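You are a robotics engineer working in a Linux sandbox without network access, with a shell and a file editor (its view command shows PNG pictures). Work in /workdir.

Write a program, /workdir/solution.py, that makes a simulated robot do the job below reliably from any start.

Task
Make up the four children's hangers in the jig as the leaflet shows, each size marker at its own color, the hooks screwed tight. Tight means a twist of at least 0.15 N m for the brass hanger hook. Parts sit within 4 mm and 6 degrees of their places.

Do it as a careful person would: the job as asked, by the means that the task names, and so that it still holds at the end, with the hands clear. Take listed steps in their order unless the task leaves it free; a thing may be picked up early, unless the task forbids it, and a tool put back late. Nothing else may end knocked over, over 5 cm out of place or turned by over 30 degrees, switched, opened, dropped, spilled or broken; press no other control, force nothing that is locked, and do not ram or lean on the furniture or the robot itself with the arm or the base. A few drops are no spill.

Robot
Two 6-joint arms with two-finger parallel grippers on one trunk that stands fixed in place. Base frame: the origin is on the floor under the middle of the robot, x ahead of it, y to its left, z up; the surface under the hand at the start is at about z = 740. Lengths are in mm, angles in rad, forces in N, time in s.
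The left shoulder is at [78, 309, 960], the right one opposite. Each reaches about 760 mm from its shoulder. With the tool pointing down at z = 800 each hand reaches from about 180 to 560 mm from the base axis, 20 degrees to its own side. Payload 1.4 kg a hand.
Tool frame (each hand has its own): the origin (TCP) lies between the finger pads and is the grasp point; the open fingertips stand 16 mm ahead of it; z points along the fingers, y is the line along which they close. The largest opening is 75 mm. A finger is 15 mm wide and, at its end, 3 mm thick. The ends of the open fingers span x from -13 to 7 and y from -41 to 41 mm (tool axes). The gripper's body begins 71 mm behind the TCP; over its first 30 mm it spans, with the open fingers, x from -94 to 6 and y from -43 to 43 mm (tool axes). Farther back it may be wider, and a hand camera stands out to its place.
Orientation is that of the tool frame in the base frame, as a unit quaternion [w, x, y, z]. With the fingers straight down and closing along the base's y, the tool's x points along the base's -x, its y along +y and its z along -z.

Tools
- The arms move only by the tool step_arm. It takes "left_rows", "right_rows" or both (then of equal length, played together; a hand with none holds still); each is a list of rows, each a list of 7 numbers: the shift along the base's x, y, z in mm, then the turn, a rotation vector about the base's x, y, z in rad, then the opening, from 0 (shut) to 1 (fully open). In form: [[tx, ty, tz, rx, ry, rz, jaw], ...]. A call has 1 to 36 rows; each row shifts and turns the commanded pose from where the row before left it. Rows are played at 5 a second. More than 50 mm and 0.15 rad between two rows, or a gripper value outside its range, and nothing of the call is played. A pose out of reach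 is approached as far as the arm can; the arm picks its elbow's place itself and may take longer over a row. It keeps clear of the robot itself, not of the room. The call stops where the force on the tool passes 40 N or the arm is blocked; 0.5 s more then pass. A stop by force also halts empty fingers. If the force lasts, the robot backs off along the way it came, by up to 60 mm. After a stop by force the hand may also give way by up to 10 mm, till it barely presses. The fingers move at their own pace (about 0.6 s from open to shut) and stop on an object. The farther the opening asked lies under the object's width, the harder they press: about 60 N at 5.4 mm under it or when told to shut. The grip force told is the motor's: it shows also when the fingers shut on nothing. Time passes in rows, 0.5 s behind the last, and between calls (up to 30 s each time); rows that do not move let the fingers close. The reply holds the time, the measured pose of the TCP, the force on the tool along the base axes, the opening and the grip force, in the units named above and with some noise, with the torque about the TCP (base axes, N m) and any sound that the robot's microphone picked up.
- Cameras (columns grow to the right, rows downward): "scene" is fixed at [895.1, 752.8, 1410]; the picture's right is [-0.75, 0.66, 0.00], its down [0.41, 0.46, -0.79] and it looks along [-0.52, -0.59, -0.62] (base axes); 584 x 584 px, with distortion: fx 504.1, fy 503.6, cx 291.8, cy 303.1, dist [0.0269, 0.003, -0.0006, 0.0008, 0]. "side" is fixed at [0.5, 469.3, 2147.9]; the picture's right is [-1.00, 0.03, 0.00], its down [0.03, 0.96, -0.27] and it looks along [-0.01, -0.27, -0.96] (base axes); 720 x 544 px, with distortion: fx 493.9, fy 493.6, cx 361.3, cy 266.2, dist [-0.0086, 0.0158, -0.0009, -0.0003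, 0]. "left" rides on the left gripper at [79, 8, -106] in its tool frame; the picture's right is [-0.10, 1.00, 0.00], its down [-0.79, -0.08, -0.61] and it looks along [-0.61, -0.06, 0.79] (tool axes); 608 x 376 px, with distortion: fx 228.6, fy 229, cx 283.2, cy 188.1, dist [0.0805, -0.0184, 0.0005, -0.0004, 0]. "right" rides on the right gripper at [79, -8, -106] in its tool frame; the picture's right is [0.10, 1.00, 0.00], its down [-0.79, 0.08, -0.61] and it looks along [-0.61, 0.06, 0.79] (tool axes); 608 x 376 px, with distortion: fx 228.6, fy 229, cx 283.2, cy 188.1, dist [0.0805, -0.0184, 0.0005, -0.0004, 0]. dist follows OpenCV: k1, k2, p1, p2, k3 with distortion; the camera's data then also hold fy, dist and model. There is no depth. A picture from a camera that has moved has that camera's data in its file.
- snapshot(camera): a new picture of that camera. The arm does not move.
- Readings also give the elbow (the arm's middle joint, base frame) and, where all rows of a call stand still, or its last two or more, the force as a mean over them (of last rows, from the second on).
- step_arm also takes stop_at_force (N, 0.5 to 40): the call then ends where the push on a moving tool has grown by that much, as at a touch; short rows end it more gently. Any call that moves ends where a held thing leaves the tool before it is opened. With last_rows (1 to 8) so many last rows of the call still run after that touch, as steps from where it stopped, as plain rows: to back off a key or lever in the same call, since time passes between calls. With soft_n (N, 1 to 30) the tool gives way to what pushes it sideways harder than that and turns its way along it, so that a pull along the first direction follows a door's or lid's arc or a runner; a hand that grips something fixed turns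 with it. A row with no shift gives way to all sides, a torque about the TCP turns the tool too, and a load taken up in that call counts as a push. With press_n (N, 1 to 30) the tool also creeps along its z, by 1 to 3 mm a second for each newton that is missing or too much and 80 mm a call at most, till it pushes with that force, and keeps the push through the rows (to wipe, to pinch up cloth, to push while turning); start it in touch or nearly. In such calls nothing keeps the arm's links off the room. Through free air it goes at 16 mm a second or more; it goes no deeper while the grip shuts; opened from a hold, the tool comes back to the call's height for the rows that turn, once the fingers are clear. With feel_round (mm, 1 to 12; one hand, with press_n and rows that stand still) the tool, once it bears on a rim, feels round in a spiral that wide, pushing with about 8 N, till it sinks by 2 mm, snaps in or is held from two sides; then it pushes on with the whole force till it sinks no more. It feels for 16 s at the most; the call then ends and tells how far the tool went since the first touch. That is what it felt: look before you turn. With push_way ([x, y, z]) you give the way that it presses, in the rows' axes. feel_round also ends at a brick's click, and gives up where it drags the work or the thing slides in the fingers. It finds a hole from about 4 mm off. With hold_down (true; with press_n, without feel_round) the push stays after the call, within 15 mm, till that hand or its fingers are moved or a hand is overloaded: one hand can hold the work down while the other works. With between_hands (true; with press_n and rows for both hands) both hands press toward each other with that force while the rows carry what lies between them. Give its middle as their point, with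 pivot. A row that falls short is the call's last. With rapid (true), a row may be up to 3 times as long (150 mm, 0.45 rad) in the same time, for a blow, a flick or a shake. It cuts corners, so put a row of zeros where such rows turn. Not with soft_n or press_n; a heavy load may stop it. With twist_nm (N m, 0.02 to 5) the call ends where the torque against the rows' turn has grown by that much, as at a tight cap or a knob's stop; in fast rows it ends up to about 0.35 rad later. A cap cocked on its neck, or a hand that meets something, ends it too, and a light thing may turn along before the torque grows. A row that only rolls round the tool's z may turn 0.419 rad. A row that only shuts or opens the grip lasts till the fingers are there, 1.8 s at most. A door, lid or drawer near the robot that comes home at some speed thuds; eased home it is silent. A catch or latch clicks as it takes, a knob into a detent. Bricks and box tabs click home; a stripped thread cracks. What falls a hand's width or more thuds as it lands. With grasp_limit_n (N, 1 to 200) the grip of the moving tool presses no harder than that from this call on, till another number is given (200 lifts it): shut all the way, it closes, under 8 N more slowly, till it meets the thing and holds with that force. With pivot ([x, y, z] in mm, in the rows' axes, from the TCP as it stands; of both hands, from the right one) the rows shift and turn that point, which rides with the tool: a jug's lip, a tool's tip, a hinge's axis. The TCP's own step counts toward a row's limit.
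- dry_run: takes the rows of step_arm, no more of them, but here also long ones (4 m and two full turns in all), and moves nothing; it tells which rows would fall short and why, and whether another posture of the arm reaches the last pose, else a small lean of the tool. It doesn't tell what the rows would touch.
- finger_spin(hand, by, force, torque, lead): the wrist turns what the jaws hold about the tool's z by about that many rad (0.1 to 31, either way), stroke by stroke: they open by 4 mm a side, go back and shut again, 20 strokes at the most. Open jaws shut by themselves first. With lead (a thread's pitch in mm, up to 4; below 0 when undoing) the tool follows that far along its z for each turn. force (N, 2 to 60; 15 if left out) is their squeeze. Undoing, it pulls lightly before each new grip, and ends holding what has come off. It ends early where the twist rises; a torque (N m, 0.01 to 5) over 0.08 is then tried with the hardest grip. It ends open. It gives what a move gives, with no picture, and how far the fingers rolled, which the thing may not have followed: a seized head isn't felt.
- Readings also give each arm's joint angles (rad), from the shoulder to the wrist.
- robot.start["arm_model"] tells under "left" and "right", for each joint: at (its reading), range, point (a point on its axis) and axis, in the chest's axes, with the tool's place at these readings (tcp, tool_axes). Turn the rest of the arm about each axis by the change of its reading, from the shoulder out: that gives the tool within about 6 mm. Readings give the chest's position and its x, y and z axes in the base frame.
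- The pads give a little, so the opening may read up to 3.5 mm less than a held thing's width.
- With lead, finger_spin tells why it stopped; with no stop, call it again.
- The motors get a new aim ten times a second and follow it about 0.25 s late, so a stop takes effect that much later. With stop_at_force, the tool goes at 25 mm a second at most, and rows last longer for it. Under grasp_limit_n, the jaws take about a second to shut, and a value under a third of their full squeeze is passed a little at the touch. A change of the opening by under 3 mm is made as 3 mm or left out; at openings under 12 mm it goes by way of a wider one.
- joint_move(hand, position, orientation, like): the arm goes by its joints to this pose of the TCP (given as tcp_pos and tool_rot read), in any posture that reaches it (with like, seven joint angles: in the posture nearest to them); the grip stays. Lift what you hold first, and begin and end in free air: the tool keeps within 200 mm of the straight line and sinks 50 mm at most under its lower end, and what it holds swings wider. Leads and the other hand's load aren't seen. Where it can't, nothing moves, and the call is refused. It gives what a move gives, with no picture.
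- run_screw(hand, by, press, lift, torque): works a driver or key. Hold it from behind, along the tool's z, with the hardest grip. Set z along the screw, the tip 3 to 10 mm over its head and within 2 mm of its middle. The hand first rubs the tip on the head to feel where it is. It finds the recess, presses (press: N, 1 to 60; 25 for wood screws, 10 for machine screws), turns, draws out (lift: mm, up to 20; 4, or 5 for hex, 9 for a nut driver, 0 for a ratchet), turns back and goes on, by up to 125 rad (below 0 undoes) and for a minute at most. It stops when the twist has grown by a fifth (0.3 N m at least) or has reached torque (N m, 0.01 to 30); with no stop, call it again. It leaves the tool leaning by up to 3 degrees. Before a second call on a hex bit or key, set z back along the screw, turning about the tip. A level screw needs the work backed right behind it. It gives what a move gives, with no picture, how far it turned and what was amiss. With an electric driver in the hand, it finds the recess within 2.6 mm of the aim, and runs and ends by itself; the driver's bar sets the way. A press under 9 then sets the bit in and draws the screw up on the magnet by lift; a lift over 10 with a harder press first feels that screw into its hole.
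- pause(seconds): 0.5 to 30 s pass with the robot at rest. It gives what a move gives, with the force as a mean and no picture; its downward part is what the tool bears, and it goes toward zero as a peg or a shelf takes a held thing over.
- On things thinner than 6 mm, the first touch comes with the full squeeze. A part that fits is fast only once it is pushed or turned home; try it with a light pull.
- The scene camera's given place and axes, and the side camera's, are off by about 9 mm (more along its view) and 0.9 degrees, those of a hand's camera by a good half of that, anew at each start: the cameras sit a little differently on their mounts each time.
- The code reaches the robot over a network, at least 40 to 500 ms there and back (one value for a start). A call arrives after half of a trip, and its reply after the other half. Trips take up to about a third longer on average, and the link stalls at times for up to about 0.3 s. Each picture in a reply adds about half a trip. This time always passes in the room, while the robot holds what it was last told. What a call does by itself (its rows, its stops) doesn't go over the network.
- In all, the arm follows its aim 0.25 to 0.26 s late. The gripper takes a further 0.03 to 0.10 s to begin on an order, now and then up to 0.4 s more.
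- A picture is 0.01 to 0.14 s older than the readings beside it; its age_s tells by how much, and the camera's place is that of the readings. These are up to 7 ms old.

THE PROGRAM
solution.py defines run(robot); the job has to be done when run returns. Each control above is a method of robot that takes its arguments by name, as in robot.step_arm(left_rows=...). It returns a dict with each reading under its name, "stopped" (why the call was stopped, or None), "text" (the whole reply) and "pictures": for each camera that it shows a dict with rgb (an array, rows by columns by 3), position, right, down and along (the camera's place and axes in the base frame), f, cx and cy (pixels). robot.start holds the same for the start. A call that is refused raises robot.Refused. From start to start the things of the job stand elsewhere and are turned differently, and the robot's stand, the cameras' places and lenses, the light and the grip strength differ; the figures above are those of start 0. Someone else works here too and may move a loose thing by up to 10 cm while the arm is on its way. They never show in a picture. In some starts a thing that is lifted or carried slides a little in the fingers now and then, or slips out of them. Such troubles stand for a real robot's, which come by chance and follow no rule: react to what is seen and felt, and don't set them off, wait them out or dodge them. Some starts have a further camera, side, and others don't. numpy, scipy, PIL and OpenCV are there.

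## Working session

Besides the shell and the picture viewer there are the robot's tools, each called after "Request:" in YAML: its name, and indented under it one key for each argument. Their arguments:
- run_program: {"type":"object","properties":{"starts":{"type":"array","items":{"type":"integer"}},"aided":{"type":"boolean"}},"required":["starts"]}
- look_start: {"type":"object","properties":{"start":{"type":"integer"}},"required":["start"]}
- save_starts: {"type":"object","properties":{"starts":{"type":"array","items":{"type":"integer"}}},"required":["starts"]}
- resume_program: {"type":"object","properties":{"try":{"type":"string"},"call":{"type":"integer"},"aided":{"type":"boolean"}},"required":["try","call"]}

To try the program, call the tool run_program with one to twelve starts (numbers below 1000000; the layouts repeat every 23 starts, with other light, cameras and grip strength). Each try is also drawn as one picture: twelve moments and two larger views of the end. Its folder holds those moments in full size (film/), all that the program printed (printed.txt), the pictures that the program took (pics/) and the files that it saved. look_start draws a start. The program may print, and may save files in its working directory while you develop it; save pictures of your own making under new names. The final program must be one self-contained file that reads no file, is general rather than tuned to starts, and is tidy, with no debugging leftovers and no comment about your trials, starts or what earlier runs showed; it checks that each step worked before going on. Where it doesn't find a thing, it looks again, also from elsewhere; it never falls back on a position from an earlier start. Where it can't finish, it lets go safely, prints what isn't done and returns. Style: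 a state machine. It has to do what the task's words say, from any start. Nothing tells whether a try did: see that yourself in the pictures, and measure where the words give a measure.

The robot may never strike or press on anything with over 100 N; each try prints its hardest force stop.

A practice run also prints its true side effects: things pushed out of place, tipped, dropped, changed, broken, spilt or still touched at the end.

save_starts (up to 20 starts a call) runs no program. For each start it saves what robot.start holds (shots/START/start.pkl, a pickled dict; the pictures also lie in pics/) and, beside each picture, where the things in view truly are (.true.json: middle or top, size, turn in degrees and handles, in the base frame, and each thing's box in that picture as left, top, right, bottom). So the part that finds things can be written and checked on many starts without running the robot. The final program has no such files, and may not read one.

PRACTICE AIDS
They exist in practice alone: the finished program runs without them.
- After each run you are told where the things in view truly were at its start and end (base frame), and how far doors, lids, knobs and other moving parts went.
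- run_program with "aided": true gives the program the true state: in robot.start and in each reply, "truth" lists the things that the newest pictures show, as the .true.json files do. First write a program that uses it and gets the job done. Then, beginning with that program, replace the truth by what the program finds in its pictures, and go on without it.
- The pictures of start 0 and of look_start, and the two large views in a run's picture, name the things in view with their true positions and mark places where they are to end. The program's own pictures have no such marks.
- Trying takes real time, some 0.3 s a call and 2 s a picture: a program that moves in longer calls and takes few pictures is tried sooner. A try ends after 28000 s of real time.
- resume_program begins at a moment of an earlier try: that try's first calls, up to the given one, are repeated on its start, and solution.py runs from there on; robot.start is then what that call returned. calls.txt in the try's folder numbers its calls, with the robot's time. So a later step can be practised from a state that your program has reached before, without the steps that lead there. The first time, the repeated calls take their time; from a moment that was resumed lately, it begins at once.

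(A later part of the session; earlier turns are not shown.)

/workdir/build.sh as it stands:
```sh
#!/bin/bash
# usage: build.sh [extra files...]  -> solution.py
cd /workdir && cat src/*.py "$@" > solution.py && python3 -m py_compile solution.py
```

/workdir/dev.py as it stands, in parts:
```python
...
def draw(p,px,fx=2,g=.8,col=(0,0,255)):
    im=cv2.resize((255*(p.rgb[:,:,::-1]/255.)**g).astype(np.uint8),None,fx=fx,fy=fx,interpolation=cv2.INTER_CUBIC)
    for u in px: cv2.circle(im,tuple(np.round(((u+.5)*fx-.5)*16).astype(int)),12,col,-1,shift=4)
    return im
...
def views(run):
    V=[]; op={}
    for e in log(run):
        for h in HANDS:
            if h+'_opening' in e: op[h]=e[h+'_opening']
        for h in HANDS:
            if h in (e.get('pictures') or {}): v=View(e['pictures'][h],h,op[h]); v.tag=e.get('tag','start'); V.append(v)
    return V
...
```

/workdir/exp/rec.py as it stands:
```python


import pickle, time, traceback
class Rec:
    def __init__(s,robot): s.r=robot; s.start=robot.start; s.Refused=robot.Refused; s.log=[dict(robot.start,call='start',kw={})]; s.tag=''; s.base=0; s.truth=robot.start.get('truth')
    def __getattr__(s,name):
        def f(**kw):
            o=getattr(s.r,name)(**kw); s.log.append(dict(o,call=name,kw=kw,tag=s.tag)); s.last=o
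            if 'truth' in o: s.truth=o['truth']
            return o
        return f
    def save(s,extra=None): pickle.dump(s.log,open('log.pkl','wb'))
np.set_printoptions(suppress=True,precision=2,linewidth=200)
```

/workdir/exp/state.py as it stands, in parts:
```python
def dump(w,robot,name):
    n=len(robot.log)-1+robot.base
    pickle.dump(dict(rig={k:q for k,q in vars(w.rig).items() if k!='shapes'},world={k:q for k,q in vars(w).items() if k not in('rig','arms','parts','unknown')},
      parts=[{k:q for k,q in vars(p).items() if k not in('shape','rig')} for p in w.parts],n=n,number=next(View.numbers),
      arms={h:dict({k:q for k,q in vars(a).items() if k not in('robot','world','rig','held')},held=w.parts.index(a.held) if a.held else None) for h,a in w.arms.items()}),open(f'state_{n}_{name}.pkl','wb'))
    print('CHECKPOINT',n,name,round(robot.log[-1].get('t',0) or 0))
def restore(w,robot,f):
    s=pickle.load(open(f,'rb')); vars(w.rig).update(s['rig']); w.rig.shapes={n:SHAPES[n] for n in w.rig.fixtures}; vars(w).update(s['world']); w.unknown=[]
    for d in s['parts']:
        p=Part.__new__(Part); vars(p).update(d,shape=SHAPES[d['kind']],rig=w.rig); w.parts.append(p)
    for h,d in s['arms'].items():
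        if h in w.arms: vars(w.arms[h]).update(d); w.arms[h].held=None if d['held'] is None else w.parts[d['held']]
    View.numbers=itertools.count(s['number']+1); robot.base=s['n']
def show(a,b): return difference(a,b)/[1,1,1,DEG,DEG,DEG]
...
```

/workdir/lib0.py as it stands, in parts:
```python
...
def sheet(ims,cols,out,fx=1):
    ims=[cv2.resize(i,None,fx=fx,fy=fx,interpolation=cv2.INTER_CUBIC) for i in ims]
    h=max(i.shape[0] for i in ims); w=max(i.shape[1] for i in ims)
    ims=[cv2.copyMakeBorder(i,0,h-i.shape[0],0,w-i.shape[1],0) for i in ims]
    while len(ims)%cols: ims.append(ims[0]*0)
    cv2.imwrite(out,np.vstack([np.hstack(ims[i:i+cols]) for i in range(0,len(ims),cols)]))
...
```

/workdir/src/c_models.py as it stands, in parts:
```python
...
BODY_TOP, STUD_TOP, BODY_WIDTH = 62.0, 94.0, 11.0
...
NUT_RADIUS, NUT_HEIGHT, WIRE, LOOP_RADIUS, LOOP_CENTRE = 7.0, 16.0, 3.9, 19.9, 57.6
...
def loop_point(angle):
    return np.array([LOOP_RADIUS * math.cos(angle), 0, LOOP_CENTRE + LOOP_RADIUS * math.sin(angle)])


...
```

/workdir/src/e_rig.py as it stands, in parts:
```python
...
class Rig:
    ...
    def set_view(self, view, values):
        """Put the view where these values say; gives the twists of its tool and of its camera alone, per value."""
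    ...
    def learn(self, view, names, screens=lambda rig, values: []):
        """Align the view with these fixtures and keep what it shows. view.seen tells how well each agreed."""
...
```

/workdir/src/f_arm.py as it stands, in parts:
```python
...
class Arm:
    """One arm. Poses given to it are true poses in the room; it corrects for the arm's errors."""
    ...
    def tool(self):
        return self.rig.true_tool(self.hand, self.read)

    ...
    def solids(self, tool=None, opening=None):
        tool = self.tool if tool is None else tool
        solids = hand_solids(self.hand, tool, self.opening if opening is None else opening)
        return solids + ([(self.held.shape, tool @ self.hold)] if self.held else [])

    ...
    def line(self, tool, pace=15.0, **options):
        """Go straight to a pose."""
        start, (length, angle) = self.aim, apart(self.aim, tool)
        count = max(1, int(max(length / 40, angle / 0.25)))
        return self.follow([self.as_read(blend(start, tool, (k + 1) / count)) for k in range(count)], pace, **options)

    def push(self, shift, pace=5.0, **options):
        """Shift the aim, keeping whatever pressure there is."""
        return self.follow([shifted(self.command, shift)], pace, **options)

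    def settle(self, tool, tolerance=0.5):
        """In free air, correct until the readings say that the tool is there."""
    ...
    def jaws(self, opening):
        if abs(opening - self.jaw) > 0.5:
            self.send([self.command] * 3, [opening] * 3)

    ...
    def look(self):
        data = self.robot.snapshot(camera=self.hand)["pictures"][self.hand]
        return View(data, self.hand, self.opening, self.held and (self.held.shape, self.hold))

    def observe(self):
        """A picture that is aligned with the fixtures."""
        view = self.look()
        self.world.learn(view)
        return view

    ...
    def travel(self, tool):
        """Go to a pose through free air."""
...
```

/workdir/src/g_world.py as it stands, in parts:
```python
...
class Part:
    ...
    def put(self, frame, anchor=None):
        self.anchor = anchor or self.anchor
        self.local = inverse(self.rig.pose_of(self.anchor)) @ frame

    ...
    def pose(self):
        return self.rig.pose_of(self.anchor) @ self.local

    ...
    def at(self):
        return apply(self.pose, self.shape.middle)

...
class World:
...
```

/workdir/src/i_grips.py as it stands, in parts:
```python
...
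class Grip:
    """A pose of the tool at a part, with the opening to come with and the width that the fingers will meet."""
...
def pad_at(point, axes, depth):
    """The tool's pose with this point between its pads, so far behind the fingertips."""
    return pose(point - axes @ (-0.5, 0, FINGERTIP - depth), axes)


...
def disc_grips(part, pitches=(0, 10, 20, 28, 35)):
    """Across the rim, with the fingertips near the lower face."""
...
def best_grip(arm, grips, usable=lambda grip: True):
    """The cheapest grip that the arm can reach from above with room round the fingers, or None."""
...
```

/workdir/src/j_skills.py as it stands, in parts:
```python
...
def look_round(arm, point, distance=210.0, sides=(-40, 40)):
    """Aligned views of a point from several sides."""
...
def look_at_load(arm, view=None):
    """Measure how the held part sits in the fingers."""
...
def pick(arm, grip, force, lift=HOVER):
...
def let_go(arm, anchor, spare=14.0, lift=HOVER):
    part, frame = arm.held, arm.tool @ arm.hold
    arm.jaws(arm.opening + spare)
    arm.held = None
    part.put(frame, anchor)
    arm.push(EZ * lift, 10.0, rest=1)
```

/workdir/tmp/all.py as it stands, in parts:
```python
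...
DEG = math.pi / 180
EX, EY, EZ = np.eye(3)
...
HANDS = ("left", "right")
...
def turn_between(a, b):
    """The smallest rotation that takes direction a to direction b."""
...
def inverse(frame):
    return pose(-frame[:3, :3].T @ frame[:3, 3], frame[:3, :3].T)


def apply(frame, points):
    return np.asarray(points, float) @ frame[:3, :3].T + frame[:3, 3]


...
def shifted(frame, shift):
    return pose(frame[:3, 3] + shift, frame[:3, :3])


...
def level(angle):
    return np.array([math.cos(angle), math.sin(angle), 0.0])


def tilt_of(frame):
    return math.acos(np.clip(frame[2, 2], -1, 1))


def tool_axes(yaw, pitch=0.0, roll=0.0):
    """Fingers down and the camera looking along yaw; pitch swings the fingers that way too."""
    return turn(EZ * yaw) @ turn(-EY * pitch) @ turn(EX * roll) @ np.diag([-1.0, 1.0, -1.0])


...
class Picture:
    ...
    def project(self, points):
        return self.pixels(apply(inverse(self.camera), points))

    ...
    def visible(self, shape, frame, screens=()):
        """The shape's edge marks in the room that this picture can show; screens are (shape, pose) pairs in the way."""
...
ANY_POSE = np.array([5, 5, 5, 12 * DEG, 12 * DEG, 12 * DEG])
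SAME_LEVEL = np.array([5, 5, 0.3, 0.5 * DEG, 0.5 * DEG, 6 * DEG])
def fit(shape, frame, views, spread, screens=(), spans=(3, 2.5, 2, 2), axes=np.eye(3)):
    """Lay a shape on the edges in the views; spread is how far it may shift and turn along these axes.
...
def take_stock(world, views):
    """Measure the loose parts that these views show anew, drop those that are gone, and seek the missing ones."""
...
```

Request:
run_program:
  starts: [18]
  aided: true

```text
start 18: the program ran to its end; ended at 272 s after 132 calls; force stops 0; side effects: none; picture: runs/011_start18/film.png
truly, at the start (base frame, mm): hanger jig middle [453.0, 272.0, 771.0], turned 95.0 degrees; hanger body middle [447.0, 604.0, 795.0], turned -9.0 degrees; cedar ring middle [400.0, -159.0, 752.0], turned -177.0 degrees; pink size marker middle [410.0, -59.0, 756.0], turned 74.0 degrees; hanger body middle [441.0, 565.0, 795.0], turned -9.0 degrees; cedar ring middle [339.0, -20.0, 752.0], turned 94.0 degrees; yellow size marker middle [285.0, 68.0, 752.0], turned 11.0 degrees; hanger body middle [434.0, 525.0, 795.0], turned -9.0 degrees; cedar ring middle [344.0, -86.0, 752.0], turned 94.0 degrees; green size marker middle [469.0, -197.0, 750.0], turned -175.0 degrees; hanger body middle [428.0, 486.0, 795.0], turned -9.0 degrees; cedar ring middle [337.0, -149.0, 752.0], turned 161.0 degrees; blue size marker middle [407.0, -15.0, 756.0], turned -86.0 degrees; brass hanger hook middle [472.0, 56.0, 788.0], turned 4.0 degrees; brass hanger hook middle [477.0, -9.0, 788.0], turned 4.0 degrees; brass hanger hook middle [482.0, -75.0, 788.0], turned 4.0 degrees
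truly, at the end (base frame, mm): hanger jig middle [453.0, 272.0, 771.0], turned 95.0 degrees; hanger body middle [447.0, 604.0, 795.0], turned -9.0 degrees; cedar ring middle [400.0, -159.0, 752.0], turned -177.0 degrees; pink size marker middle [410.0, -59.0, 756.0], turned 74.0 degrees; hanger body middle [441.0, 565.0, 795.0], turned -9.0 degrees; cedar ring middle [339.0, -20.0, 752.0], turned 94.0 degrees; yellow size marker middle [285.0, 68.0, 752.0], turned 11.0 degrees; hanger body middle [449.0, 305.0, 803.0], turned 6.0 degrees; cedar ring middle [344.0, -86.0, 752.0], turned 94.0 degrees; green size marker middle [469.0, -197.0, 750.0], turned -175.0 degrees; hanger body middle [452.0, 239.0, 804.0], turned 6.0 degrees; cedar ring middle [337.0, -149.0, 752.0], turned 161.0 degrees; blue size marker middle [407.0, -15.0, 756.0], turned -86.0 degrees; brass hanger hook middle [472.0, 56.0, 788.0], turned 4.0 degrees; brass hanger hook middle [477.0, -9.0, 788.0], turned 4.0 degrees; brass hanger hook middle [482.0, -75.0, 788.0], turned 4.0 degrees
795.] 0 0.77 | body [438. 567. 797.] 0 0.74 | body [445. 606. 797.] 1 0.67 | ring [343. -85. 753.] 0 0.95 | ring [338. -19. 753.] 0 0.95 | ring [ 336. -149.  753.] 0 0.94 | ring [ 399. -158.  753.] 0 0.94 | pink [409. -58. 756.] 0 0.95 | yellow [284.  69. 751.] 26 0.92 | green [ 468. -196.  749.] 90 0.89 | blue [406. -14. 756.] 0 0.92 | hook [476.  -9. 786.] 0 0.92 | hook [471.  58. 786.] 0 0.9 | hook [ 486. -140.  786.] 0 0.86 | hook [481. -74. 785.] 0 0.79 | 
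CHECKPOINT 50 surveyed 106
grip 0.0 [426.   487.16 817.4 ]
  again body 0.7885802117952959 [ 0.15  0.88 -0.05] {'jig': 0.7985568062201462, 'rack': 1.0}
  at grip [ 0.65 -0.54  2.37  0.09 -0.1  -0.1 ] [-2.6  0.3 -0.1]
  lifted 10.4 [-1.7 -1.1 -0.9]
  load 0.6585582247864863 [-4.75 -0.95  3.89 -1.23  6.35 -0.57] [-4.38  1.08 71.39] 10.4
  load 0.801902607613798 [  8.73   1.05   6.88   0.33 -10.42   0.84] [ 4.83  0.15 77.63] 10.4
cmd [ 0.06 -0.01 20.05] is [ 0.27  0.48 21.34] [ 0.3 -0.1 -0.1]
cmd [ 0.11 -0.01 12.09] is [-0.28 -0.32 12.85] [ 0.2 -0.2  0.1]
cmd [ 0.14 -0.02  8.11] is [ 1.14 -0.63  8.64] [-0.1 -0.6 -0.8]
cmd [ 0.18 -0.02  4.13] is [ 0.57 -0.43  5.27] [-0.9 -0.3  0.5]
cmd [ 0.21 -0.03  0.16] is [ 0.61 -0.43  1.19] [ 0.5 -0.2  0.4]
cmd [ 0.24 -0.03 -2.83] is [ 0.53 -0.44 -1.79] [-0.9  0.1  0.3]
cmd [ 0.26 -0.03 -5.81] is [-1.31 -1.12 -3.87] [ 0.2 -0.8  2.4]
cmd [ 0.29 -0.04 -8.79] is [-1.59 -0.22 -5.55] [ 1.4 -0.6  6.4]
body in jig 0.368401496761882 [-4.56  0.14 -1.65  0.61 -0.75  0.24]
CHECKPOINT 92 body 0
grip 0.0 [432.38 527.47 817.16]
  again body 0.7589089589052468 [ 0.42  0.17 -0.  ] {'jig': 0.7636730681121783, 'rack': 0.9807692307692307}
  at grip [-0.    0.23  2.33 -0.16  0.16 -0.04] [ 0.5 -0.8  0.9]
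  lifted 10.4 [-5.2 -2.1 -0.7]
  load 0.7024479983979294 [ 2.67  0.59  6.35  0.15 -4.4   0.35] [ 3.67 -0.57 73.63] 10.4
  load 0.9373422631417939 [-5.04  0.03  2.88 -0.31  5.02 -0.02] [-1.39 -0.62 76.48] 10.4
cmd [ 0.02  0.   20.04] is [ 0.21  0.11 21.23] [0.  0.1 0.9]
cmd [ 0.05  0.   12.08] is [ 0.13 -1.49 12.65] [ 0.1 -0.4 -1. ]
cmd [0.07 0.   8.1 ] is [ 0.64 -1.19  9.16] [ 0.  -0.1 -0.1]
cmd [0.09 0.   4.12] is [-0.12 -0.88  4.79] [ 0.7  0.7 -0.5]
cmd [0.11 0.   0.14] is [-0.11 -0.78  1.21] [-0.2 -1.1  0. ]
cmd [ 0.12  0.   -2.84] is [ 0.2  -0.49 -2.08] [-0.3  0.5 -0.5]
cmd [ 0.14  0.   -5.82] is [ 0.12 -0.78 -4.46] [-0.7 -0.8  0.4]
cmd [ 0.16  0.01 -8.81] is [ 0.22 -0.58 -6.15] [0.4 0.2 3.8]
body in jig 0.3161318612208283 [ 0.12 -1.01 -1.77 -0.07  0.59  0.17]
CHECKPOINT 132 body 0
```

```bash
cd /workdir && cat >> dev.py <<'E'
def state(run,name):
    import types
    w=World(); G=dict(globals()); exec(open('/workdir/exp/state.py').read(),G); G['restore'](w,types.SimpleNamespace(),glob.glob(f'/workdir/runs/{run}/state_{name}*')[0]); return w
def overlay(v,solids,screens=(),fx=2): return draw(v,np.vstack([np.zeros((0,2))]+[v.project(v.visible(*s,screens).at) for s in solids]),fx)
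E
cat > tmp/t7.py <<'E'
import sys; sys.path.insert(0,'/workdir')
from dev import *
w=state('011_start18','132'); V=[v for v in views('011_start18') if v.tag in('seat','seated')][-7:]
B=[p for p in w.parts if p.slot]
for v in V: w.learn(v); print(v.seen)
sheet([overlay(v,[b.solid for b in B],w.solids(B))[:600,200:1000] for v in (V[0],V[2],V[3],V[4],V[5],V[6])],2,'tmp/a.png')
E
python3 tmp/t7.py
```

```text
{'jig': 0.6808699846605535, 'rack': 1.0, 'mat': 0.7003939696555416}
{'jig': 0.6569791740619549, 'rack': 0.9974347021275459, 'mat': 0.6443353719936539}
{'jig': 0.6776203155006915, 'rack': 1.0, 'mat': 0.7227551689354149}
{'jig': 0.7149898799165448, 'mat': 1.0}
{'jig': 0.7146140251241385, 'rack': 0.9844730191254728, 'mat': 0.5322244017898168}
{'jig': 0.7045714575601643, 'rack': 1.0}
{'jig': 0.49487177993475845, 'rack': 0.9624478543998656}
```

View /workdir/tmp/a.png

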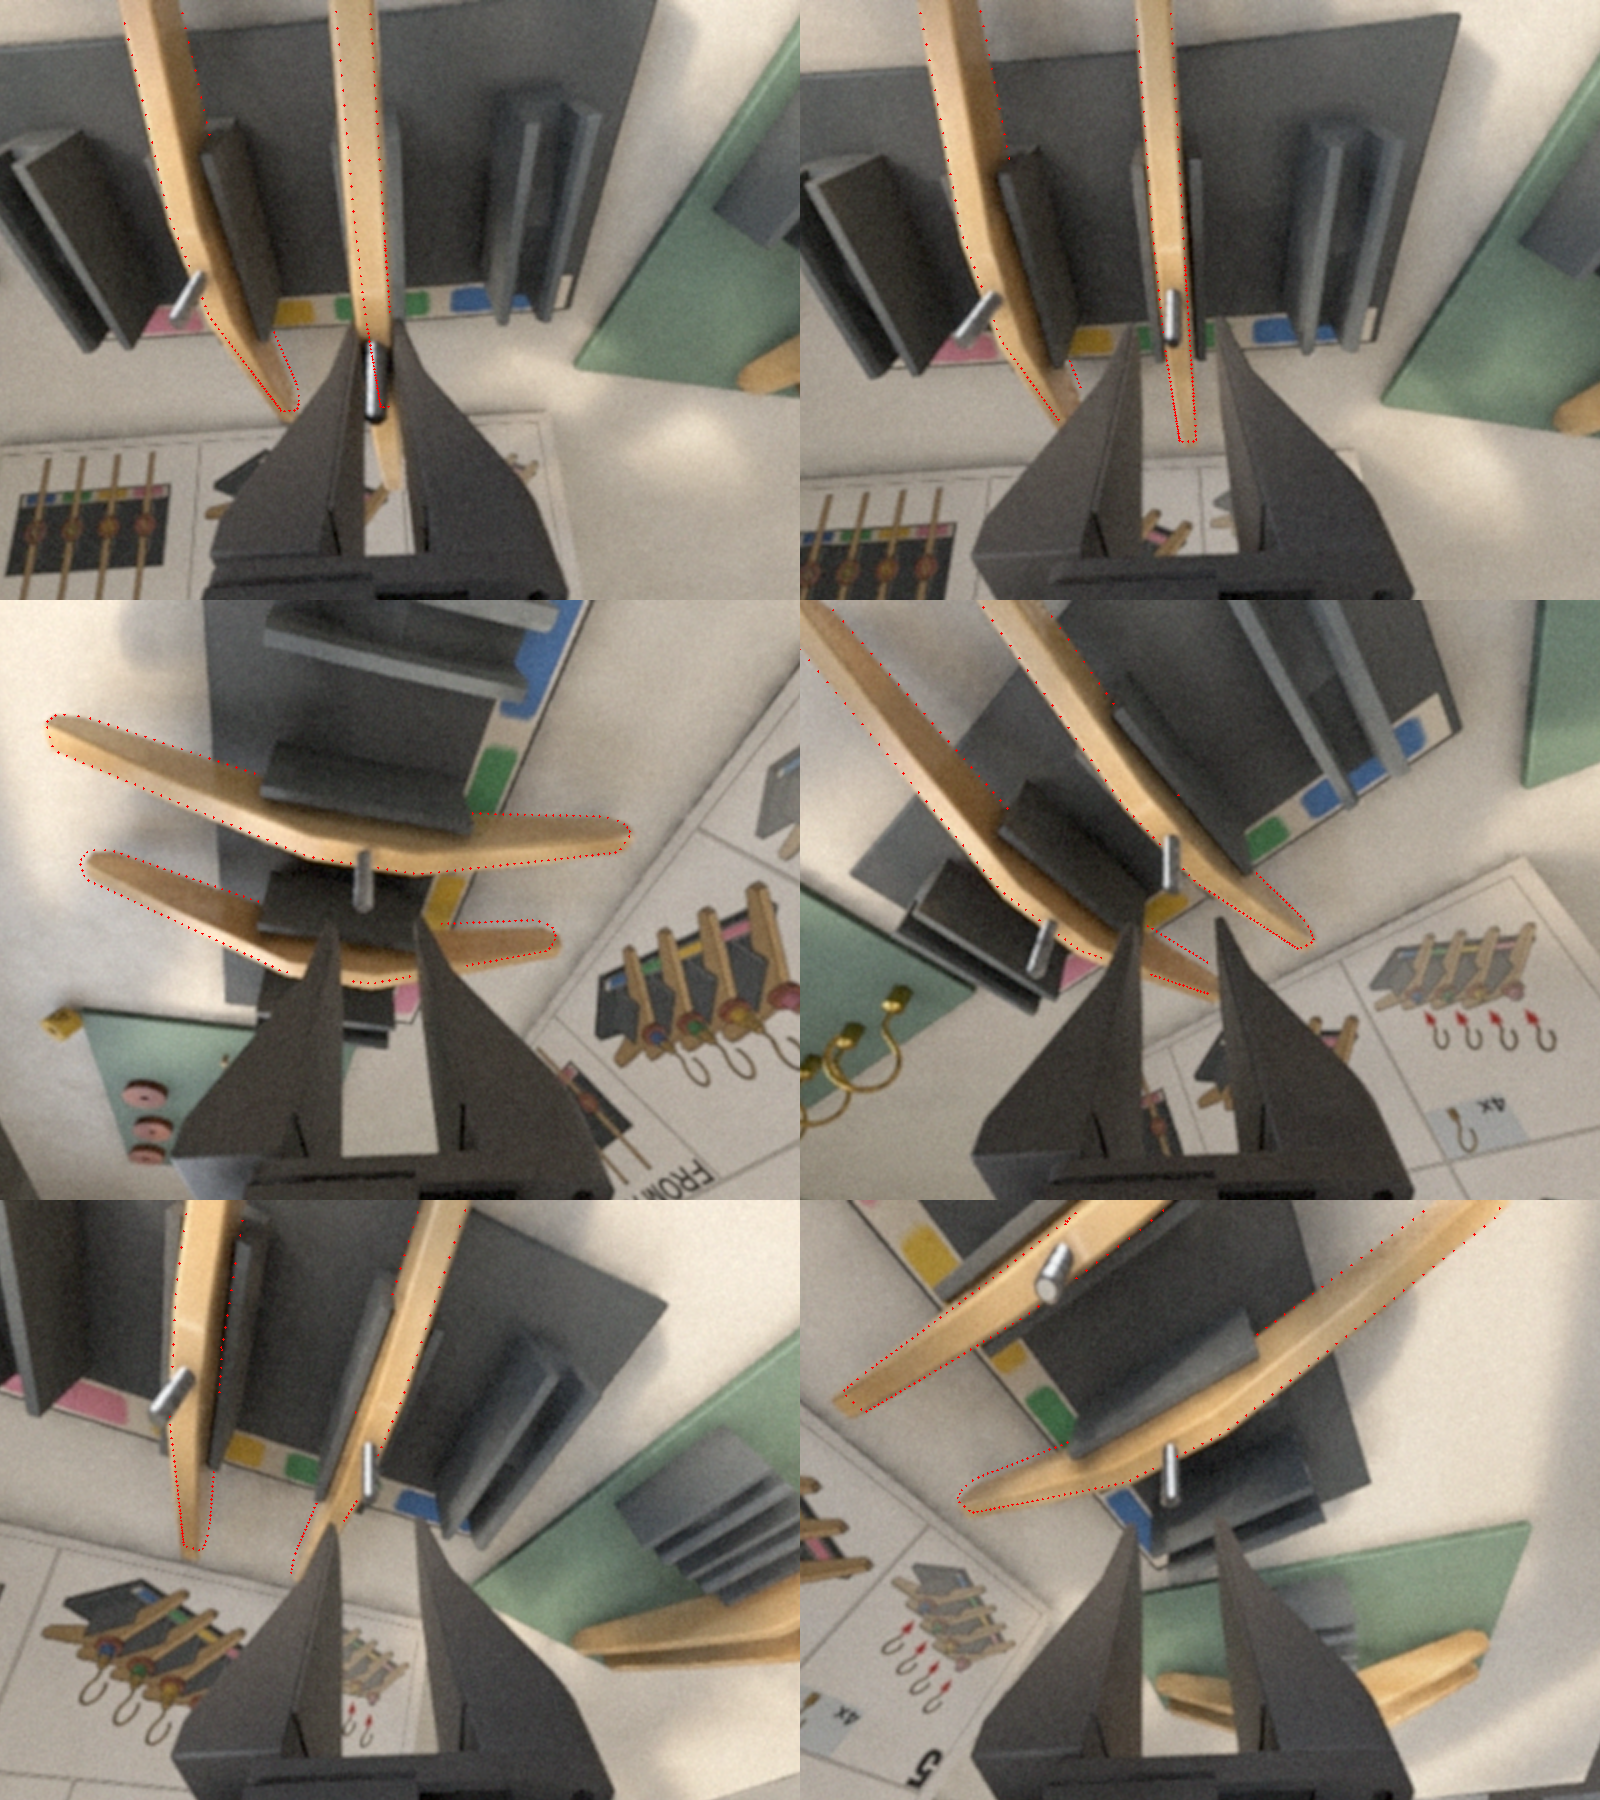

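```bash
cd /workdir && cat > tmp/t7.py <<'E'
import sys; sys.path.insert(0,'/workdir')
from dev import *
from scipy.optimize import least_squares
w=state('011_start18','132'); V=[v for v in views('011_start18') if v.tag in('seated',)]
B=[p for p in w.parts if p.slot]
for v in V: w.learn(v)
for v in V: w.rig.set_view(v,w.rig.values)
U={1:V,2:V[5:]}
for b in B:
    f,q=fit(*b.solid,U[b.slot],ANY_POSE,w.solids([b]),(12,8,6,4,3,2,2)); b.put(f); print(q,b.local[:3,3],Rotation.from_matrix(b.local[:3,:3]).as_euler('ZYX')/DEG, [round(fit(*b.solid,[v],ANY_POSE*1e-3,w.solids([b]),(2,))[1],2) for v in U[b.slot]])
sheet([overlay(v,[b.solid for b in B],w.solids(B))[:600,200:1000] for v in (V[6],V[7],V[8],V[9])],2,'tmp/a.png')
E
python3 tmp/t7.py; cat tmp/m2.py | head -60
```

```text
0.7638014357283289 [-33.17   1.96  15.91] [-89.7   -2.12   0.35] [0.67, 0.85, 0.81, 0.79, 0.66, 0.89, 0.9, 0.95, 0.69, 0.33]
0.7306927157794204 [32.71  0.12 15.45] [-89.44  -0.3    0.35] [0.57, 0.89, 0.77, 0.58, 0.78]
from m1 import *
import m1
from scipy.spatial import cKDTree
cal=pickle.load(open('tmp/cal.pkl','rb'))
FIX={('body','st'),('body','sr'),('jig','p0'),('jig','p1')}|{('rack',k) for k in('wx','wi','wo','top')}
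keys=[(g,k) for g in P for k in P[g] if (g,k) not in FIX]
RUN={}
for s in MAT:
    V=views(f'006_start{s}'); V.sort(key=lambda v:['jig','mat','hook','rack','start','finger'].index(v.tag)); T=truth(s)
    r=Rig(); J=[t for t in T if 'jig' in t['name']][0]
    r.place('jig',[*J['centre'][:2],J['yaw']*DEG],np.array([.3,.3,.3*DEG]))
    for k in('rack','mat'): r.place(k,cal[s][0][cal[s][1][k]])
    r.values=cal[s][0].copy(); r.values[r.fixtures['rack']]=[*np.mean([t['centre'] for t in T if 'body' in t['name']],0)[:2],np.mean([t['yaw'] for t in T if 'body' in t['name']])*DEG]
    for v,g in zip(V,cal[s][2]): v.give=g
    O=[]
    for t in T:
        n=t['name']; c=np.array(t['centre']); y=t['yaw']*DEG
        if 'body' in n: O.append(['body',flat_pose(c[0],c[1],748,y),[.5,.5,.3,.02,.01,.02]])
        if 'ring' in n and t['tilt']==0: O.append(['ring',flat_pose(c[0],c[1],752.4,y),[.5,.5,.3,.001,.001,.001]])
        if 'marker' in n and t['tilt']==0 and c[2]>755: O.append([n.split()[0],flat_pose(c[0],c[1],756,y),[.5,.5,.3,.001,.001,.001]])
        if 'hook' in n and t['tilt']==0: O.append(['hook',flat_pose(c[0],c[1],748,y+math.pi),[.5,.5,.1,.02,.02,.1]])
    for o in O: o.append(o[1].copy())
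    RUN[s]=(r,V,O)
if os.path.exists('tmp/st.pkl'):
    st=pickle.load(open('tmp/st.pkl','rb'))
    for s,(r,V,O) in RUN.items():
        r.values=st[s][0]
        for v,g in zip(V,st[s][1]): v.give=g
        for o,f in zip(O,st[s][2]): o[1]=f
else:
    for s,d in{18:(0,-3,-2.4),6:(-3.2,-6.6,1.4),8:(-2.9,2.9,.4)}.items():
        RUN[s][0].values[11:14]=MOUNT['left'][:3,:3].T@d
KINDS=['finger-','finger+','jig','rack','mat','body','ring','hook',*COL]
def allm(sh,eye): return Marks.join([sh.drawn]+[p.outline(eye) if isinstance(p,Wire) else p.marks for p in sh.pieces])
def feat(m,drawn): return np.c_[m.at,2*np.abs(m.along),m.tint*3]
def build():
    S={k:make(k,P[group(k)]) for k in KINDS}; D={k:[(i,make(k,dict(P[g],**{n:P[g][n]+.03}))) for i,(g,n) in enumerate(keys) if g==group(k)] for k in KINDS}
    m1.FINGERS.update({-1:S['finger-'],1:S['finger+']}); return S,D
def ders(S,D,k,eye):
    a=allm(S[k],eye); out=np.zeros((len(a),len(keys),3)); fa=feat(a,0)
    for i,sh in D[k]:
        b=allm(sh,eye); j=cKDTree(feat(b,0)).query(fa)[1]; d=(b.at[j]-a.at); d-=a.along*(d*a.along).sum(1)[:,None]; d/=.03; d[np.linalg.norm(d,axis=1)>3]=0; out[:,i]=d
    return cKDTree(fa),out
def items(r,v,O):
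    it=[(k,r.pose_of(k),None) for k in r.fixtures]+[(o[0],o[1],i) for i,o in enumerate(O)]
    return it+[('finger'+'-+'[j],f,None) for j,(_,f) in enumerate(v.fingers())]
def step(span,rate=1):
    S,D=build(); cache={k:ders(S,D,k,EZ) for k in KINDS if k!='hook'}; nk=len(keys)
    sg=np.array([.4 if g=='finger' and k[1] in '01' else 1.5 for g,k in keys]); HH=np.diag(sg**-2.); bb=np.array([P[g][k]-P0[g][k] for g,k in keys])/sg**2; back=[]; Q={}
    for s,(r,V,O) in RUN.items():
        n0=len(r.values); N=nk+n0+6*len(O); H=np.zeros((N,N)); b=np.zeros(N); bk=[]
        H[nk:nk+n0,nk:nk+n0]=r.sureness; b[nk:nk+n0]=r.sureness@r.values-r.evidence
        for i,o in enumerate(O):
            j=nk+n0+6*i+np.arange(6); w=np.array(o[2])**-2.; H[j,j]+=w; b[j]+=w*difference(o[3],o[1])
        for v in V:
            arm,mount=r.set_view(v,r.values); v.mask_gripper(4); it=items(r,v,O); Hv=np.zeros((N+6,N+6)); bv=np.zeros(N+6); v.px=[]
            def wide(t): out=np.zeros((6,N+6)); out[:,nk:nk+n0]=t[:,:n0]; out[:,-6:]=t[:,-6:]; return out
            for ii,(k,f,oi) in enumerate(it):
                if k.startswith('finger'):
                    if v.tag not in('start','finger','hook'): continue
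```

```bash
cd /workdir && cat > exp/e7.py <<'E'
def run(robot):
    robot=Rec(robot); w=World(); A={h:Arm(robot,h,w) for h in HANDS}; L=A['left']
    try:
        restore(w,robot,'/workdir/runs/011_start18/state_132_body.pkl')
        B=[p for p in w.parts if p.slot]; b=B[1]
        V=look_round(L,b.at+EZ*20,180,(-60,0,50))
        for p in B:
            f,q=fit(*p.solid,V,ANY_POSE,w.solids([p]),(12,8,6,4,3,2,2)); p.put(f); print(q,p.local[:3,3])
        r=min([p for p in w.parts if p.kind=='ring'],key=lambda p:-p.at[1])
        robot.tag='pick'; take_stock(w,look_round(L,r.at)); print(r.grade,r.at)
        g=best_grip(L,disc_grips(r)); print('grip',g.cost,g.tool[:3,3],g.hold[:3,3])
        pick(L,g,25); look_at_load(L)
        def target(dz):
            hold=L.hold; ax=tool_axes(10*DEG); ax=turn_between(ax@hold[:3,2],b.pose[:3,2])@ax
            return pose(apply(b.pose,(0,0,STUD_TOP+4.5+dz))-ax@hold[:3,3],ax)
        robot.tag='over'; L.travel(target(35)); v=L.observe(); look_at_load(L,v)
        f,q=fit(*b.solid,[v],SAME_LEVEL,w.solids([b]),(4,3,2,2)); print('body',q,show(b.pose,f))
        dump(w,robot,'ringover')
        for dx,dy in [(0,0),(1,0),(-1,0),(0,1),(0,-1),(2,0),(-2,0),(0,2),(0,-2)]:
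            T=shifted(target(4),(dx,dy,0)); L.line(T); L.settle(T,.3); p0=L.tool[:3,3]-target(0)[:3,3]
            L.push(-EZ*12,3,rest=2); print((dx,dy),'from',p0,'to',L.tool[:3,3]-target(0)[:3,3],L.force); 
            if dx==dy==0: L.look()
            L.push(EZ*14,5,rest=1)
        look_at_load(L)
    except Exception: traceback.print_exc()
    finally: robot.save()
E
./build.sh exp/rec.py exp/state.py exp/e7.py; sed -n '128,136p' runs/011_start18/calls.txt | cut -c1-150
```

```text
128 263.8 s snapshot
129 268.1 s step_arm
130 268.4 s snapshot
131 271.7 s step_arm
132 272.0 s snapshot
```

Request:
resume_program:
  try: "011_start18"
  call: 132
  aided: true

```text
start 18: the program ran to its end; ended at 308 s after 13 calls; force stops 0; side effects: none; picture: runs/012_start18/film.png
truly, at the start (base frame, mm): hanger jig middle [453.0, 272.0, 771.0], turned 95.0 degrees; hanger body middle [447.0, 604.0, 795.0], turned -9.0 degrees; cedar ring middle [400.0, -159.0, 752.0], turned -177.0 degrees; pink size marker middle [410.0, -59.0, 756.0], turned 74.0 degrees; hanger body middle [441.0, 565.0, 795.0], turned -9.0 degrees; cedar ring middle [339.0, -20.0, 752.0], turned 94.0 degrees; yellow size marker middle [285.0, 68.0, 752.0], turned 11.0 degrees; hanger body middle [434.0, 525.0, 795.0], turned -9.0 degrees; cedar ring middle [344.0, -86.0, 752.0], turned 94.0 degrees; green size marker middle [469.0, -197.0, 750.0], turned -175.0 degrees; hanger body middle [428.0, 486.0, 795.0], turned -9.0 degrees; cedar ring middle [337.0, -149.0, 752.0], turned 161.0 degrees; blue size marker middle [407.0, -15.0, 756.0], turned -86.0 degrees; brass hanger hook middle [472.0, 56.0, 788.0], turned 4.0 degrees; brass hanger hook middle [477.0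, -9.0, 788.0], turned 4.0 degrees; brass hanger hook middle [482.0, -75.0, 788.0], turned 4.0 degrees
truly, at the end (base frame, mm): hanger jig middle [453.0, 272.0, 771.0], turned 95.0 degrees; hanger body middle [447.0, 604.0, 795.0], turned -9.0 degrees; cedar ring middle [400.0, -159.0, 752.0], turned -177.0 degrees; pink size marker middle [410.0, -59.0, 756.0], turned 74.0 degrees; hanger body middle [441.0, 565.0, 795.0], turned -9.0 degrees; cedar ring middle [339.0, 52.0, 752.0], turned 93.0 degrees; yellow size marker middle [285.0, 68.0, 752.0], turned 11.0 degrees; hanger body middle [449.0, 305.0, 803.0], turned 6.0 degrees; cedar ring middle [344.0, -86.0, 752.0], turned 94.0 degrees; green size marker middle [469.0, -197.0, 750.0], turned -175.0 degrees; hanger body middle [452.0, 239.0, 804.0], turned 6.0 degrees; cedar ring middle [337.0, -149.0, 752.0], turned 161.0 degrees; blue size marker middle [407.0, -15.0, 756.0], turned -86.0 degrees; brass hanger hook middle [472.0, 56.0, 788.0], turned 4.0 degrees; brass hanger hook middle [477.0, -9.0, 788.0], turned 4.0 degrees; brass hanger hook middle [482.0, -75.0, 788.0], turned 4.0 degrees
0.8264537606570609 [-32.31   1.69  16.74]
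0.7481908200097038 [32.86  0.41 15.6 ]
0.8082536221583284 [337.7  -19.01 752.6 ]
grip 0.0 [337.35 -18.66 765.3 ] [-0.5  0.  12.7]
Traceback (most recent call last):
  File "solution.py", line 1599, in run
    pick(L,g,25); look_at_load(L)
    ~~~~^^^^^^^^
  File "solution.py", line 1512, in pick
    look_again(arm, part)
    ~~~~~~~~~~^^^^^^^^^^^
  File "solution.py", line 1480, in look_again
    raise Setback("the %s is not where it was" % part.kind)
<run_path>.Setback: the ring is not where it was
```

```bash
cd /workdir && cat >> exp/state.py <<'E'
def fetch(arm,choose,grips,force):
    w=arm.world
    for _ in range(3):
        r=choose(); take_stock(w,look_round(arm,r.at)); r=choose(); print('fetch',r.kind,round(r.grade,2),r.at,round(tilt_of(r.pose)/DEG))
        g=best_grip(arm,grips(r)); print('grip',round(g.cost,2),g.tool[:3,3],g.hold[:3,3])
        try: pick(arm,g,force); return r
        except Setback as e: print(e); arm.held=None; arm.jaws(g.opening); arm.push(EZ*30); take_stock(w,look_round(arm,r.at,260))
E
python3 - <<'E'
s=open('/workdir/exp/e7.py').read()
i=s.index("        r=min("); j=s.index("        def target")
s=s[:i]+'''        robot.tag='pick'; r=fetch(L,lambda:min([p for p in w.parts if p.kind=='ring'],key=lambda p:-p.at[1]),disc_grips,25); look_at_load(L)
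'''+s[j:]
open('/workdir/exp/e7.py','w').write(s)
E
./build.sh exp/rec.py exp/state.py exp/e7.py
```

```text
(no output)
```

Request:
resume_program:
  try: "011_start18"
  call: 132

```text
start 18: the program ran to its end; ended at 436 s after 97 calls; force stops 0; side effects: hanger ring1 is still touched; picture: runs/013_start18/film.png
truly, at the start (base frame, mm): hanger jig middle [453.0, 272.0, 771.0], turned 95.0 degrees; hanger body middle [447.0, 604.0, 795.0], turned -9.0 degrees; cedar ring middle [400.0, -159.0, 752.0], turned -177.0 degrees; pink size marker middle [410.0, -59.0, 756.0], turned 74.0 degrees; hanger body middle [441.0, 565.0, 795.0], turned -9.0 degrees; cedar ring middle [339.0, -20.0, 752.0], turned 94.0 degrees; yellow size marker middle [285.0, 68.0, 752.0], turned 11.0 degrees; hanger body middle [434.0, 525.0, 795.0], turned -9.0 degrees; cedar ring middle [344.0, -86.0, 752.0], turned 94.0 degrees; green size marker middle [469.0, -197.0, 750.0], turned -175.0 degrees; hanger body middle [428.0, 486.0, 795.0], turned -9.0 degrees; cedar ring middle [337.0, -149.0, 752.0], turned 161.0 degrees; blue size marker middle [407.0, -15.0, 756.0], turned -86.0 degrees; brass hanger hook middle [472.0, 56.0, 788.0], turned 4.0 degrees; brass hanger hook middle [477.0, -9.0, 788.0], turned 4.0 degrees; brass hanger hook middle [482.0, -75.0, 788.0], turned 4.0 degrees
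truly, at the end (base frame, mm): hanger jig middle [453.0, 272.0, 771.0], turned 95.0 degrees; hanger body middle [447.0, 604.0, 795.0], turned -9.0 degrees; cedar ring middle [400.0, -159.0, 752.0], turned -177.0 degrees; pink size marker middle [410.0, -59.0, 756.0], turned 74.0 degrees; hanger body middle [441.0, 565.0, 795.0], turned -9.0 degrees; cedar ring middle [448.0, 302.0, 861.0], turned 153.0 degrees; yellow size marker middle [285.0, 68.0, 752.0], turned 11.0 degrees; hanger body middle [450.0, 305.0, 803.0], turned 5.0 degrees; cedar ring middle [344.0, -86.0, 752.0], turned 94.0 degrees; green size marker middle [469.0, -197.0, 750.0], turned -175.0 degrees; hanger body middle [452.0, 239.0, 804.0], turned 6.0 degrees; cedar ring middle [337.0, -149.0, 752.0], turned 161.0 degrees; blue size marker middle [407.0, -15.0, 756.0], turned -86.0 degrees; brass hanger hook middle [472.0, 56.0, 788.0], turned 4.0 degrees; brass hanger hook middle [477.0, -9.0, 788.0], turned 4.0 degrees; brass hanger hook middle [482.0, -75.0, 788.0], turned 4.0 degrees
0.8095475012884681 [-32.53   2.1   15.96]
0.7449044077244577 [33.47  0.96 14.68]
fetch ring 0.8 [337.74 -19.08 752.6 ] 0
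grip 0.0 [337.38 -18.73 765.3 ] [-0.5  0.  12.7]
the ring is not where it was
fetch ring 0.92 [337.26  53.99 752.6 ] 0
grip 0.0 [336.9   54.35 765.3 ] [-0.5  0.  12.7]
  again ring 0.9306873978574443 [0.29 0.22 0.03] {'jig': 0.556645828989089, 'mat': 0.782775399226303}
  at grip [ 2.01 -0.24  1.6   0.    0.52  0.12] [ 0.2  0.  -0.1]
  lifted 34.0 [ 0.  -0.9 -0.7]
  load 0.8717013515051291 [-0.62  0.56  1.33  0.67  0.24  0.01] [ 0.79  0.03 15.63] 34.0
  load 0.9016034597750622 [ 0.12 -0.2  -0.25  0.19  0.17  0.  ] [ 1.02  0.09 15.38] 34.0
body 0.9341775439004829 [-4.01 -0.1   0.07 -0.01  0.04  0.35]
CHECKPOINT 167 ringover 0
(0, 0) from [ 0.45 -0.62  4.94] to [-1.   -0.11 -2.22] [ 4.6  0.7 11.2]
(1, 0) from [1.03 0.47 3.94] to [ 0.36  0.28 -6.42] [-0.9 -0.1  0.6]
(-1, 0) from [-1.98 -0.3   2.97] to [-2.12 -0.5  -2.7 ] [-0.3 -0.3  9.5]
(0, 1) from [-0.19  0.98  3.86] to [-1.33  0.39 -2.9 ] [ 3.7  0.8 13.3]
(0, -1) from [ 0.53 -1.81  4.25] to [ 0.06 -0.52 -2.71] [ 4.1  0.4 13. ]
(2, 0) from [ 2.51 -0.23  4.09] to [ 2.05 -0.03 -7.47] [ 0.4 -0.1 -0.2]
(-2, 0) from [-1.79  0.29  4.9 ] to [-1.52  0.19 -2.48] [3.3 0.3 8.8]
(0, 2) from [-0.4   1.78  3.15] to [ 0.63  1.97 -7.72] [0.2 0.7 0.9]
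(0, -2) from [-0.18 -2.01  3.28] to [ 0.47 -2.32 -2.21] [-0.4  0.3  6. ]
  load 0.8919121169617242 [ 0.07 -0.16 -1.34  4.83  5.23  0.01] [ 1.35  0.16 14.07] 33.5
```

```bash
cd /workdir && cat >> src/i_grips.py <<'E'


def loop_grips(part, pitches=(0,)):
    """Along the hook's axis, with the top of the loop flat between the pads."""
    for flip, pitch in itertools.product((0, math.pi), pitches):
        tool = pad_at(loop_point(math.pi / 2), tool_axes(flip, pitch * DEG), 14)
        yield Grip(part, part.pose @ tool, 24.0, WIRE, pitch / 5)
E
cat >> exp/state.py <<'E'
def over(L,b,yaw,dz,foot):
    hold=L.hold; ax=tool_axes(yaw); up=hold[:3,2]*-np.sign(hold[2,2]); ax=turn_between(ax@up,b.pose[:3,2])@ax
    return pose(apply(b.pose,(0,0,STUD_TOP+dz))-ax@(hold[:3,3]-up*foot),ax)
def hops(L,T,first=(0,0),depth=6):
    for dx,dy in [(0,0)]+[level(k*math.pi/3)[:2]*2 for k in range(6)]:
        P=shifted(T,(dx+first[0],dy+first[1],3)); L.line(P); L.settle(P,.4); p0=L.tool[:3,3]-T[:3,3]
        L.push(-EZ*(3+depth),3,rest=1); p1=L.tool[:3,3]-T[:3,3]; print(' hop from',p0,'to',p1,L.force)
        if p1[2]<-depth+2.2: return True
        L.push(EZ*(3+depth),5)
E
cat > exp/e8.py <<'E'
def run(robot):
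    robot=Rec(robot); w=World(); A={h:Arm(robot,h,w) for h in HANDS}; L=A['left']
    try:
        restore(w,robot,'/workdir/runs/013_start18/state_167_ringover.pkl')
        B=[p for p in w.parts if p.slot]; b=B[1]; r=L.held
        robot.tag='ring'; T=over(L,b,10*DEG,0,4.5); hops(L,T,(1.5,.7))
        L.push(-EZ*26,5,rest=1); print('down',L.tool[:3,3]-T[:3,3],L.force); let_go(L,'jig',10,50); r.slot=b.slot
        robot.tag='ringon'; V=look_round(L,b.at+EZ*25,170,(-60,0,50))
        f,q=fit(*b.solid,V,ANY_POSE,w.solids([b,r]),(8,6,4,3,2,2)); b.put(f); print(q,b.local[:3,3])
        f,q=fit(r.shape,b.pose@pose(EZ*66.5),V,ANY_POSE,w.solids([r]),(6,4,3,2,2)); r.put(f); print('ring',q,apply(inverse(b.pose),r.at))
        robot.tag='pick'; m=fetch(L,lambda:[p for p in w.parts if p.kind=='blue'][0],disc_grips,25); look_at_load(L)
        robot.tag='over'; L.travel(over(L,b,10*DEG,30,8)); look_at_load(L)
        T=over(L,b,10*DEG,0,8); hops(L,T)
        L.push(-EZ*17,5,rest=1); print('down',L.tool[:3,3]-T[:3,3],L.force); let_go(L,'jig',10,50); m.slot=b.slot
        robot.tag='markeron'; V=look_round(L,b.at+EZ*35,170,(-60,0,50))
        f,q=fit(*b.solid,V,ANY_POSE,w.solids([b,r,m]),(8,6,4,3,2,2)); b.put(f); print(q,b.local[:3,3])
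        f,q=fit(m.shape,b.pose@pose(EZ*79),V,ANY_POSE,w.solids([m]),(6,4,3,2,2)); m.put(f); print('marker',q,apply(inverse(b.pose),m.at))
        robot.tag='pick'; h=fetch(L,lambda:max([p for p in w.parts if p.kind=='hook'],key=lambda p:p.at[1]),lambda p:loop_grips(p,(0,5,10,15)),50); look_at_load(L)
        robot.tag='over'; L.travel(over(L,b,0,15,0)); look_at_load(L)
        dump(w,robot,'hookover')
        T=over(L,b,0,0,0); hops(L,T); L.look()
    except Exception: traceback.print_exc()
    finally: robot.save()
E
./build.sh exp/rec.py exp/state.py exp/e8.py; sed -n '166,169p' runs/013_start18/calls.txt
```

```text
166 353.6 s step_arm
167 353.8 s snapshot
168 355.5 s step_arm
169 356.7 s step_arm
```

Request:
resume_program:
  try: "013_start18"
  call: 167

```text
start 18: the program ran to its end; ended at 529 s after 107 calls; force stops 0; side effects: hanger hook0 is still touched; picture: runs/014_start18/film.png
truly, at the start (base frame, mm): hanger jig middle [453.0, 272.0, 771.0], turned 95.0 degrees; hanger body middle [447.0, 604.0, 795.0], turned -9.0 degrees; cedar ring middle [400.0, -159.0, 752.0], turned -177.0 degrees; pink size marker middle [410.0, -59.0, 756.0], turned 74.0 degrees; hanger body middle [441.0, 565.0, 795.0], turned -9.0 degrees; cedar ring middle [339.0, -20.0, 752.0], turned 94.0 degrees; yellow size marker middle [285.0, 68.0, 752.0], turned 11.0 degrees; hanger body middle [434.0, 525.0, 795.0], turned -9.0 degrees; cedar ring middle [344.0, -86.0, 752.0], turned 94.0 degrees; green size marker middle [469.0, -197.0, 750.0], turned -175.0 degrees; hanger body middle [428.0, 486.0, 795.0], turned -9.0 degrees; cedar ring middle [337.0, -149.0, 752.0], turned 161.0 degrees; blue size marker middle [407.0, -15.0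, 756.0], turned -86.0 degrees; brass hanger hook middle [472.0, 56.0, 788.0], turned 4.0 degrees; brass hanger hook middle [477.0, -9.0, 788.0], turned 4.0 degrees; brass hanger hook middle [482.0, -75.0, 788.0], turned 4.0 degrees
truly, at the end (base frame, mm): hanger jig middle [453.0, 272.0, 771.0], turned 95.0 degrees; hanger body middle [447.0, 604.0, 795.0], turned -9.0 degrees; cedar ring middle [400.0, -159.0, 752.0], turned -177.0 degrees; pink size marker middle [410.0, -59.0, 756.0], turned 74.0 degrees; hanger body middle [441.0, 565.0, 795.0], turned -9.0 degrees; cedar ring middle [450.0, 304.0, 829.0], turned 153.0 degrees; yellow size marker middle [285.0, 68.0, 752.0], turned 11.0 degrees; hanger body middle [451.0, 304.0, 809.0], turned 5.0 degrees; cedar ring middle [344.0, -86.0, 752.0], turned 94.0 degrees; green size marker middle [469.0, -197.0, 750.0], turned -175.0 degrees; hanger body middle [452.0, 239.0, 804.0], turned 6.0 degrees; cedar ring middle [337.0, -149.0, 752.0], turned 161.0 degrees; blue size marker middle [450.0, 304.0, 841.0], turned -2.0 degrees; brass hanger hook middle [449.0, 303.0, 895.0], turned -1.0 degrees; brass hanger hook middle [477.0, -9.0, 788.0], turned 4.0 degrees; brass hanger hook middle [482.0, -75.0, 788.0], turned 4.0 degrees
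 hop from [1.59 0.77 2.65] to [ 2.13  0.96 -7.32] [-0.2  0.   0.9]
down [  2.43   0.96 -32.25] [ 0.1 -0.4  0.4]
0.6559213582910973 [32.51  0.06 15.8 ]
ring 0.8526314121165159 [-0.44 -0.5  65.95]
fetch blue 0.65 [405.36 -12.2  756.1 ] 0
grip 0.0 [405.23 -11.72 766.7 ] [-0.5  0.  10.6]
  again blue 0.7169650722592754 [0.13 0.26 0.01] {'mat': 0.5291403667494097}
  at grip [ 0.76 -0.46  1.77  0.04  0.06 -0.1 ] [ 2.  -2.3  4.3]
  lifted 19.6 [ 3.2 -3.2 -1.8]
  load 0.8317360148014871 [ 0.06 -0.92  1.19 -0.27  0.    0.  ] [ 0.99  0.18 12.25] 19.6
  load 0.8134367804349523 [ 0.03 -0.33 -0.28 -1.74 -0.36  0.01] [ 1.31  0.24 11.96] 19.6
 hop from [0.09 0.13 3.27] to [-0.16  0.13 -5.6 ] [-0.2  0.2  1. ]
down [  0.16   0.43 -21.05] [ 0.  -0.3  0.2]
0.6608071822500966 [32.57 -0.2  15.51]
marker 0.7875474118165874 [ 0.01 -0.39 78.5 ]
fetch hook 0.53 [471.12  59.46 784.42] 1
grip 1.0 [471.15  59.35 825.12] [ 6.25 -0.   79.21]
  again hook 0.8767826814669737 [ 0.2  -0.1  -0.02] {'jig': 0.7224078853489443, 'mat': 0.5562999746307846}
  at grip [-0.76 -0.78  1.25  0.14  0.18  0.22] [ 0.7 -1.1  0.5]
  lifted 2.9 [-2.4  1.4  0.4]
  load 0.8976087088075375 [-0.93 -2.24 -0.66 -1.76  0.88 -0.32] [ 6.28 -2.22 79.24] 2.9
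  load 0.5820982295458382 [-0.06  0.42  0.29  0.41  1.35  0.5 ] [ 6.38 -1.8  79.53] 2.9
CHECKPOINT 230 hookover 0
 hop from [1.61 0.18 2.49] to [ 1.05  0.38 -2.6 ] [ 1.8 -0.2 10.9]
 hop from [ 2.11 -0.12  3.66] to [ 1.35  0.58 -2.12] [1.9 0.3 8.5]
 hop from [0.39 2.38 2.48] to [-1.07  2.59 -3.01] [ 0.4 -0.8  6.1]
 hop from [-1.11  1.89  3.2 ] to [-1.46  2.19 -2.69] [4.4 0.1 7.8]
 hop from [-1.8   0.3   3.01] to [-2.34  0.21 -2.48] [2.6 0.3 5.1]
 hop from [-1.9  -1.19  2.5 ] to [-2.35 -1.58 -2.9 ] [ 2.7 -0.1  7.3]
 hop from [ 1.21 -2.11  3.38] to [-0.1  -2.1  -2.71] [3.5 1.6 6.5]
```

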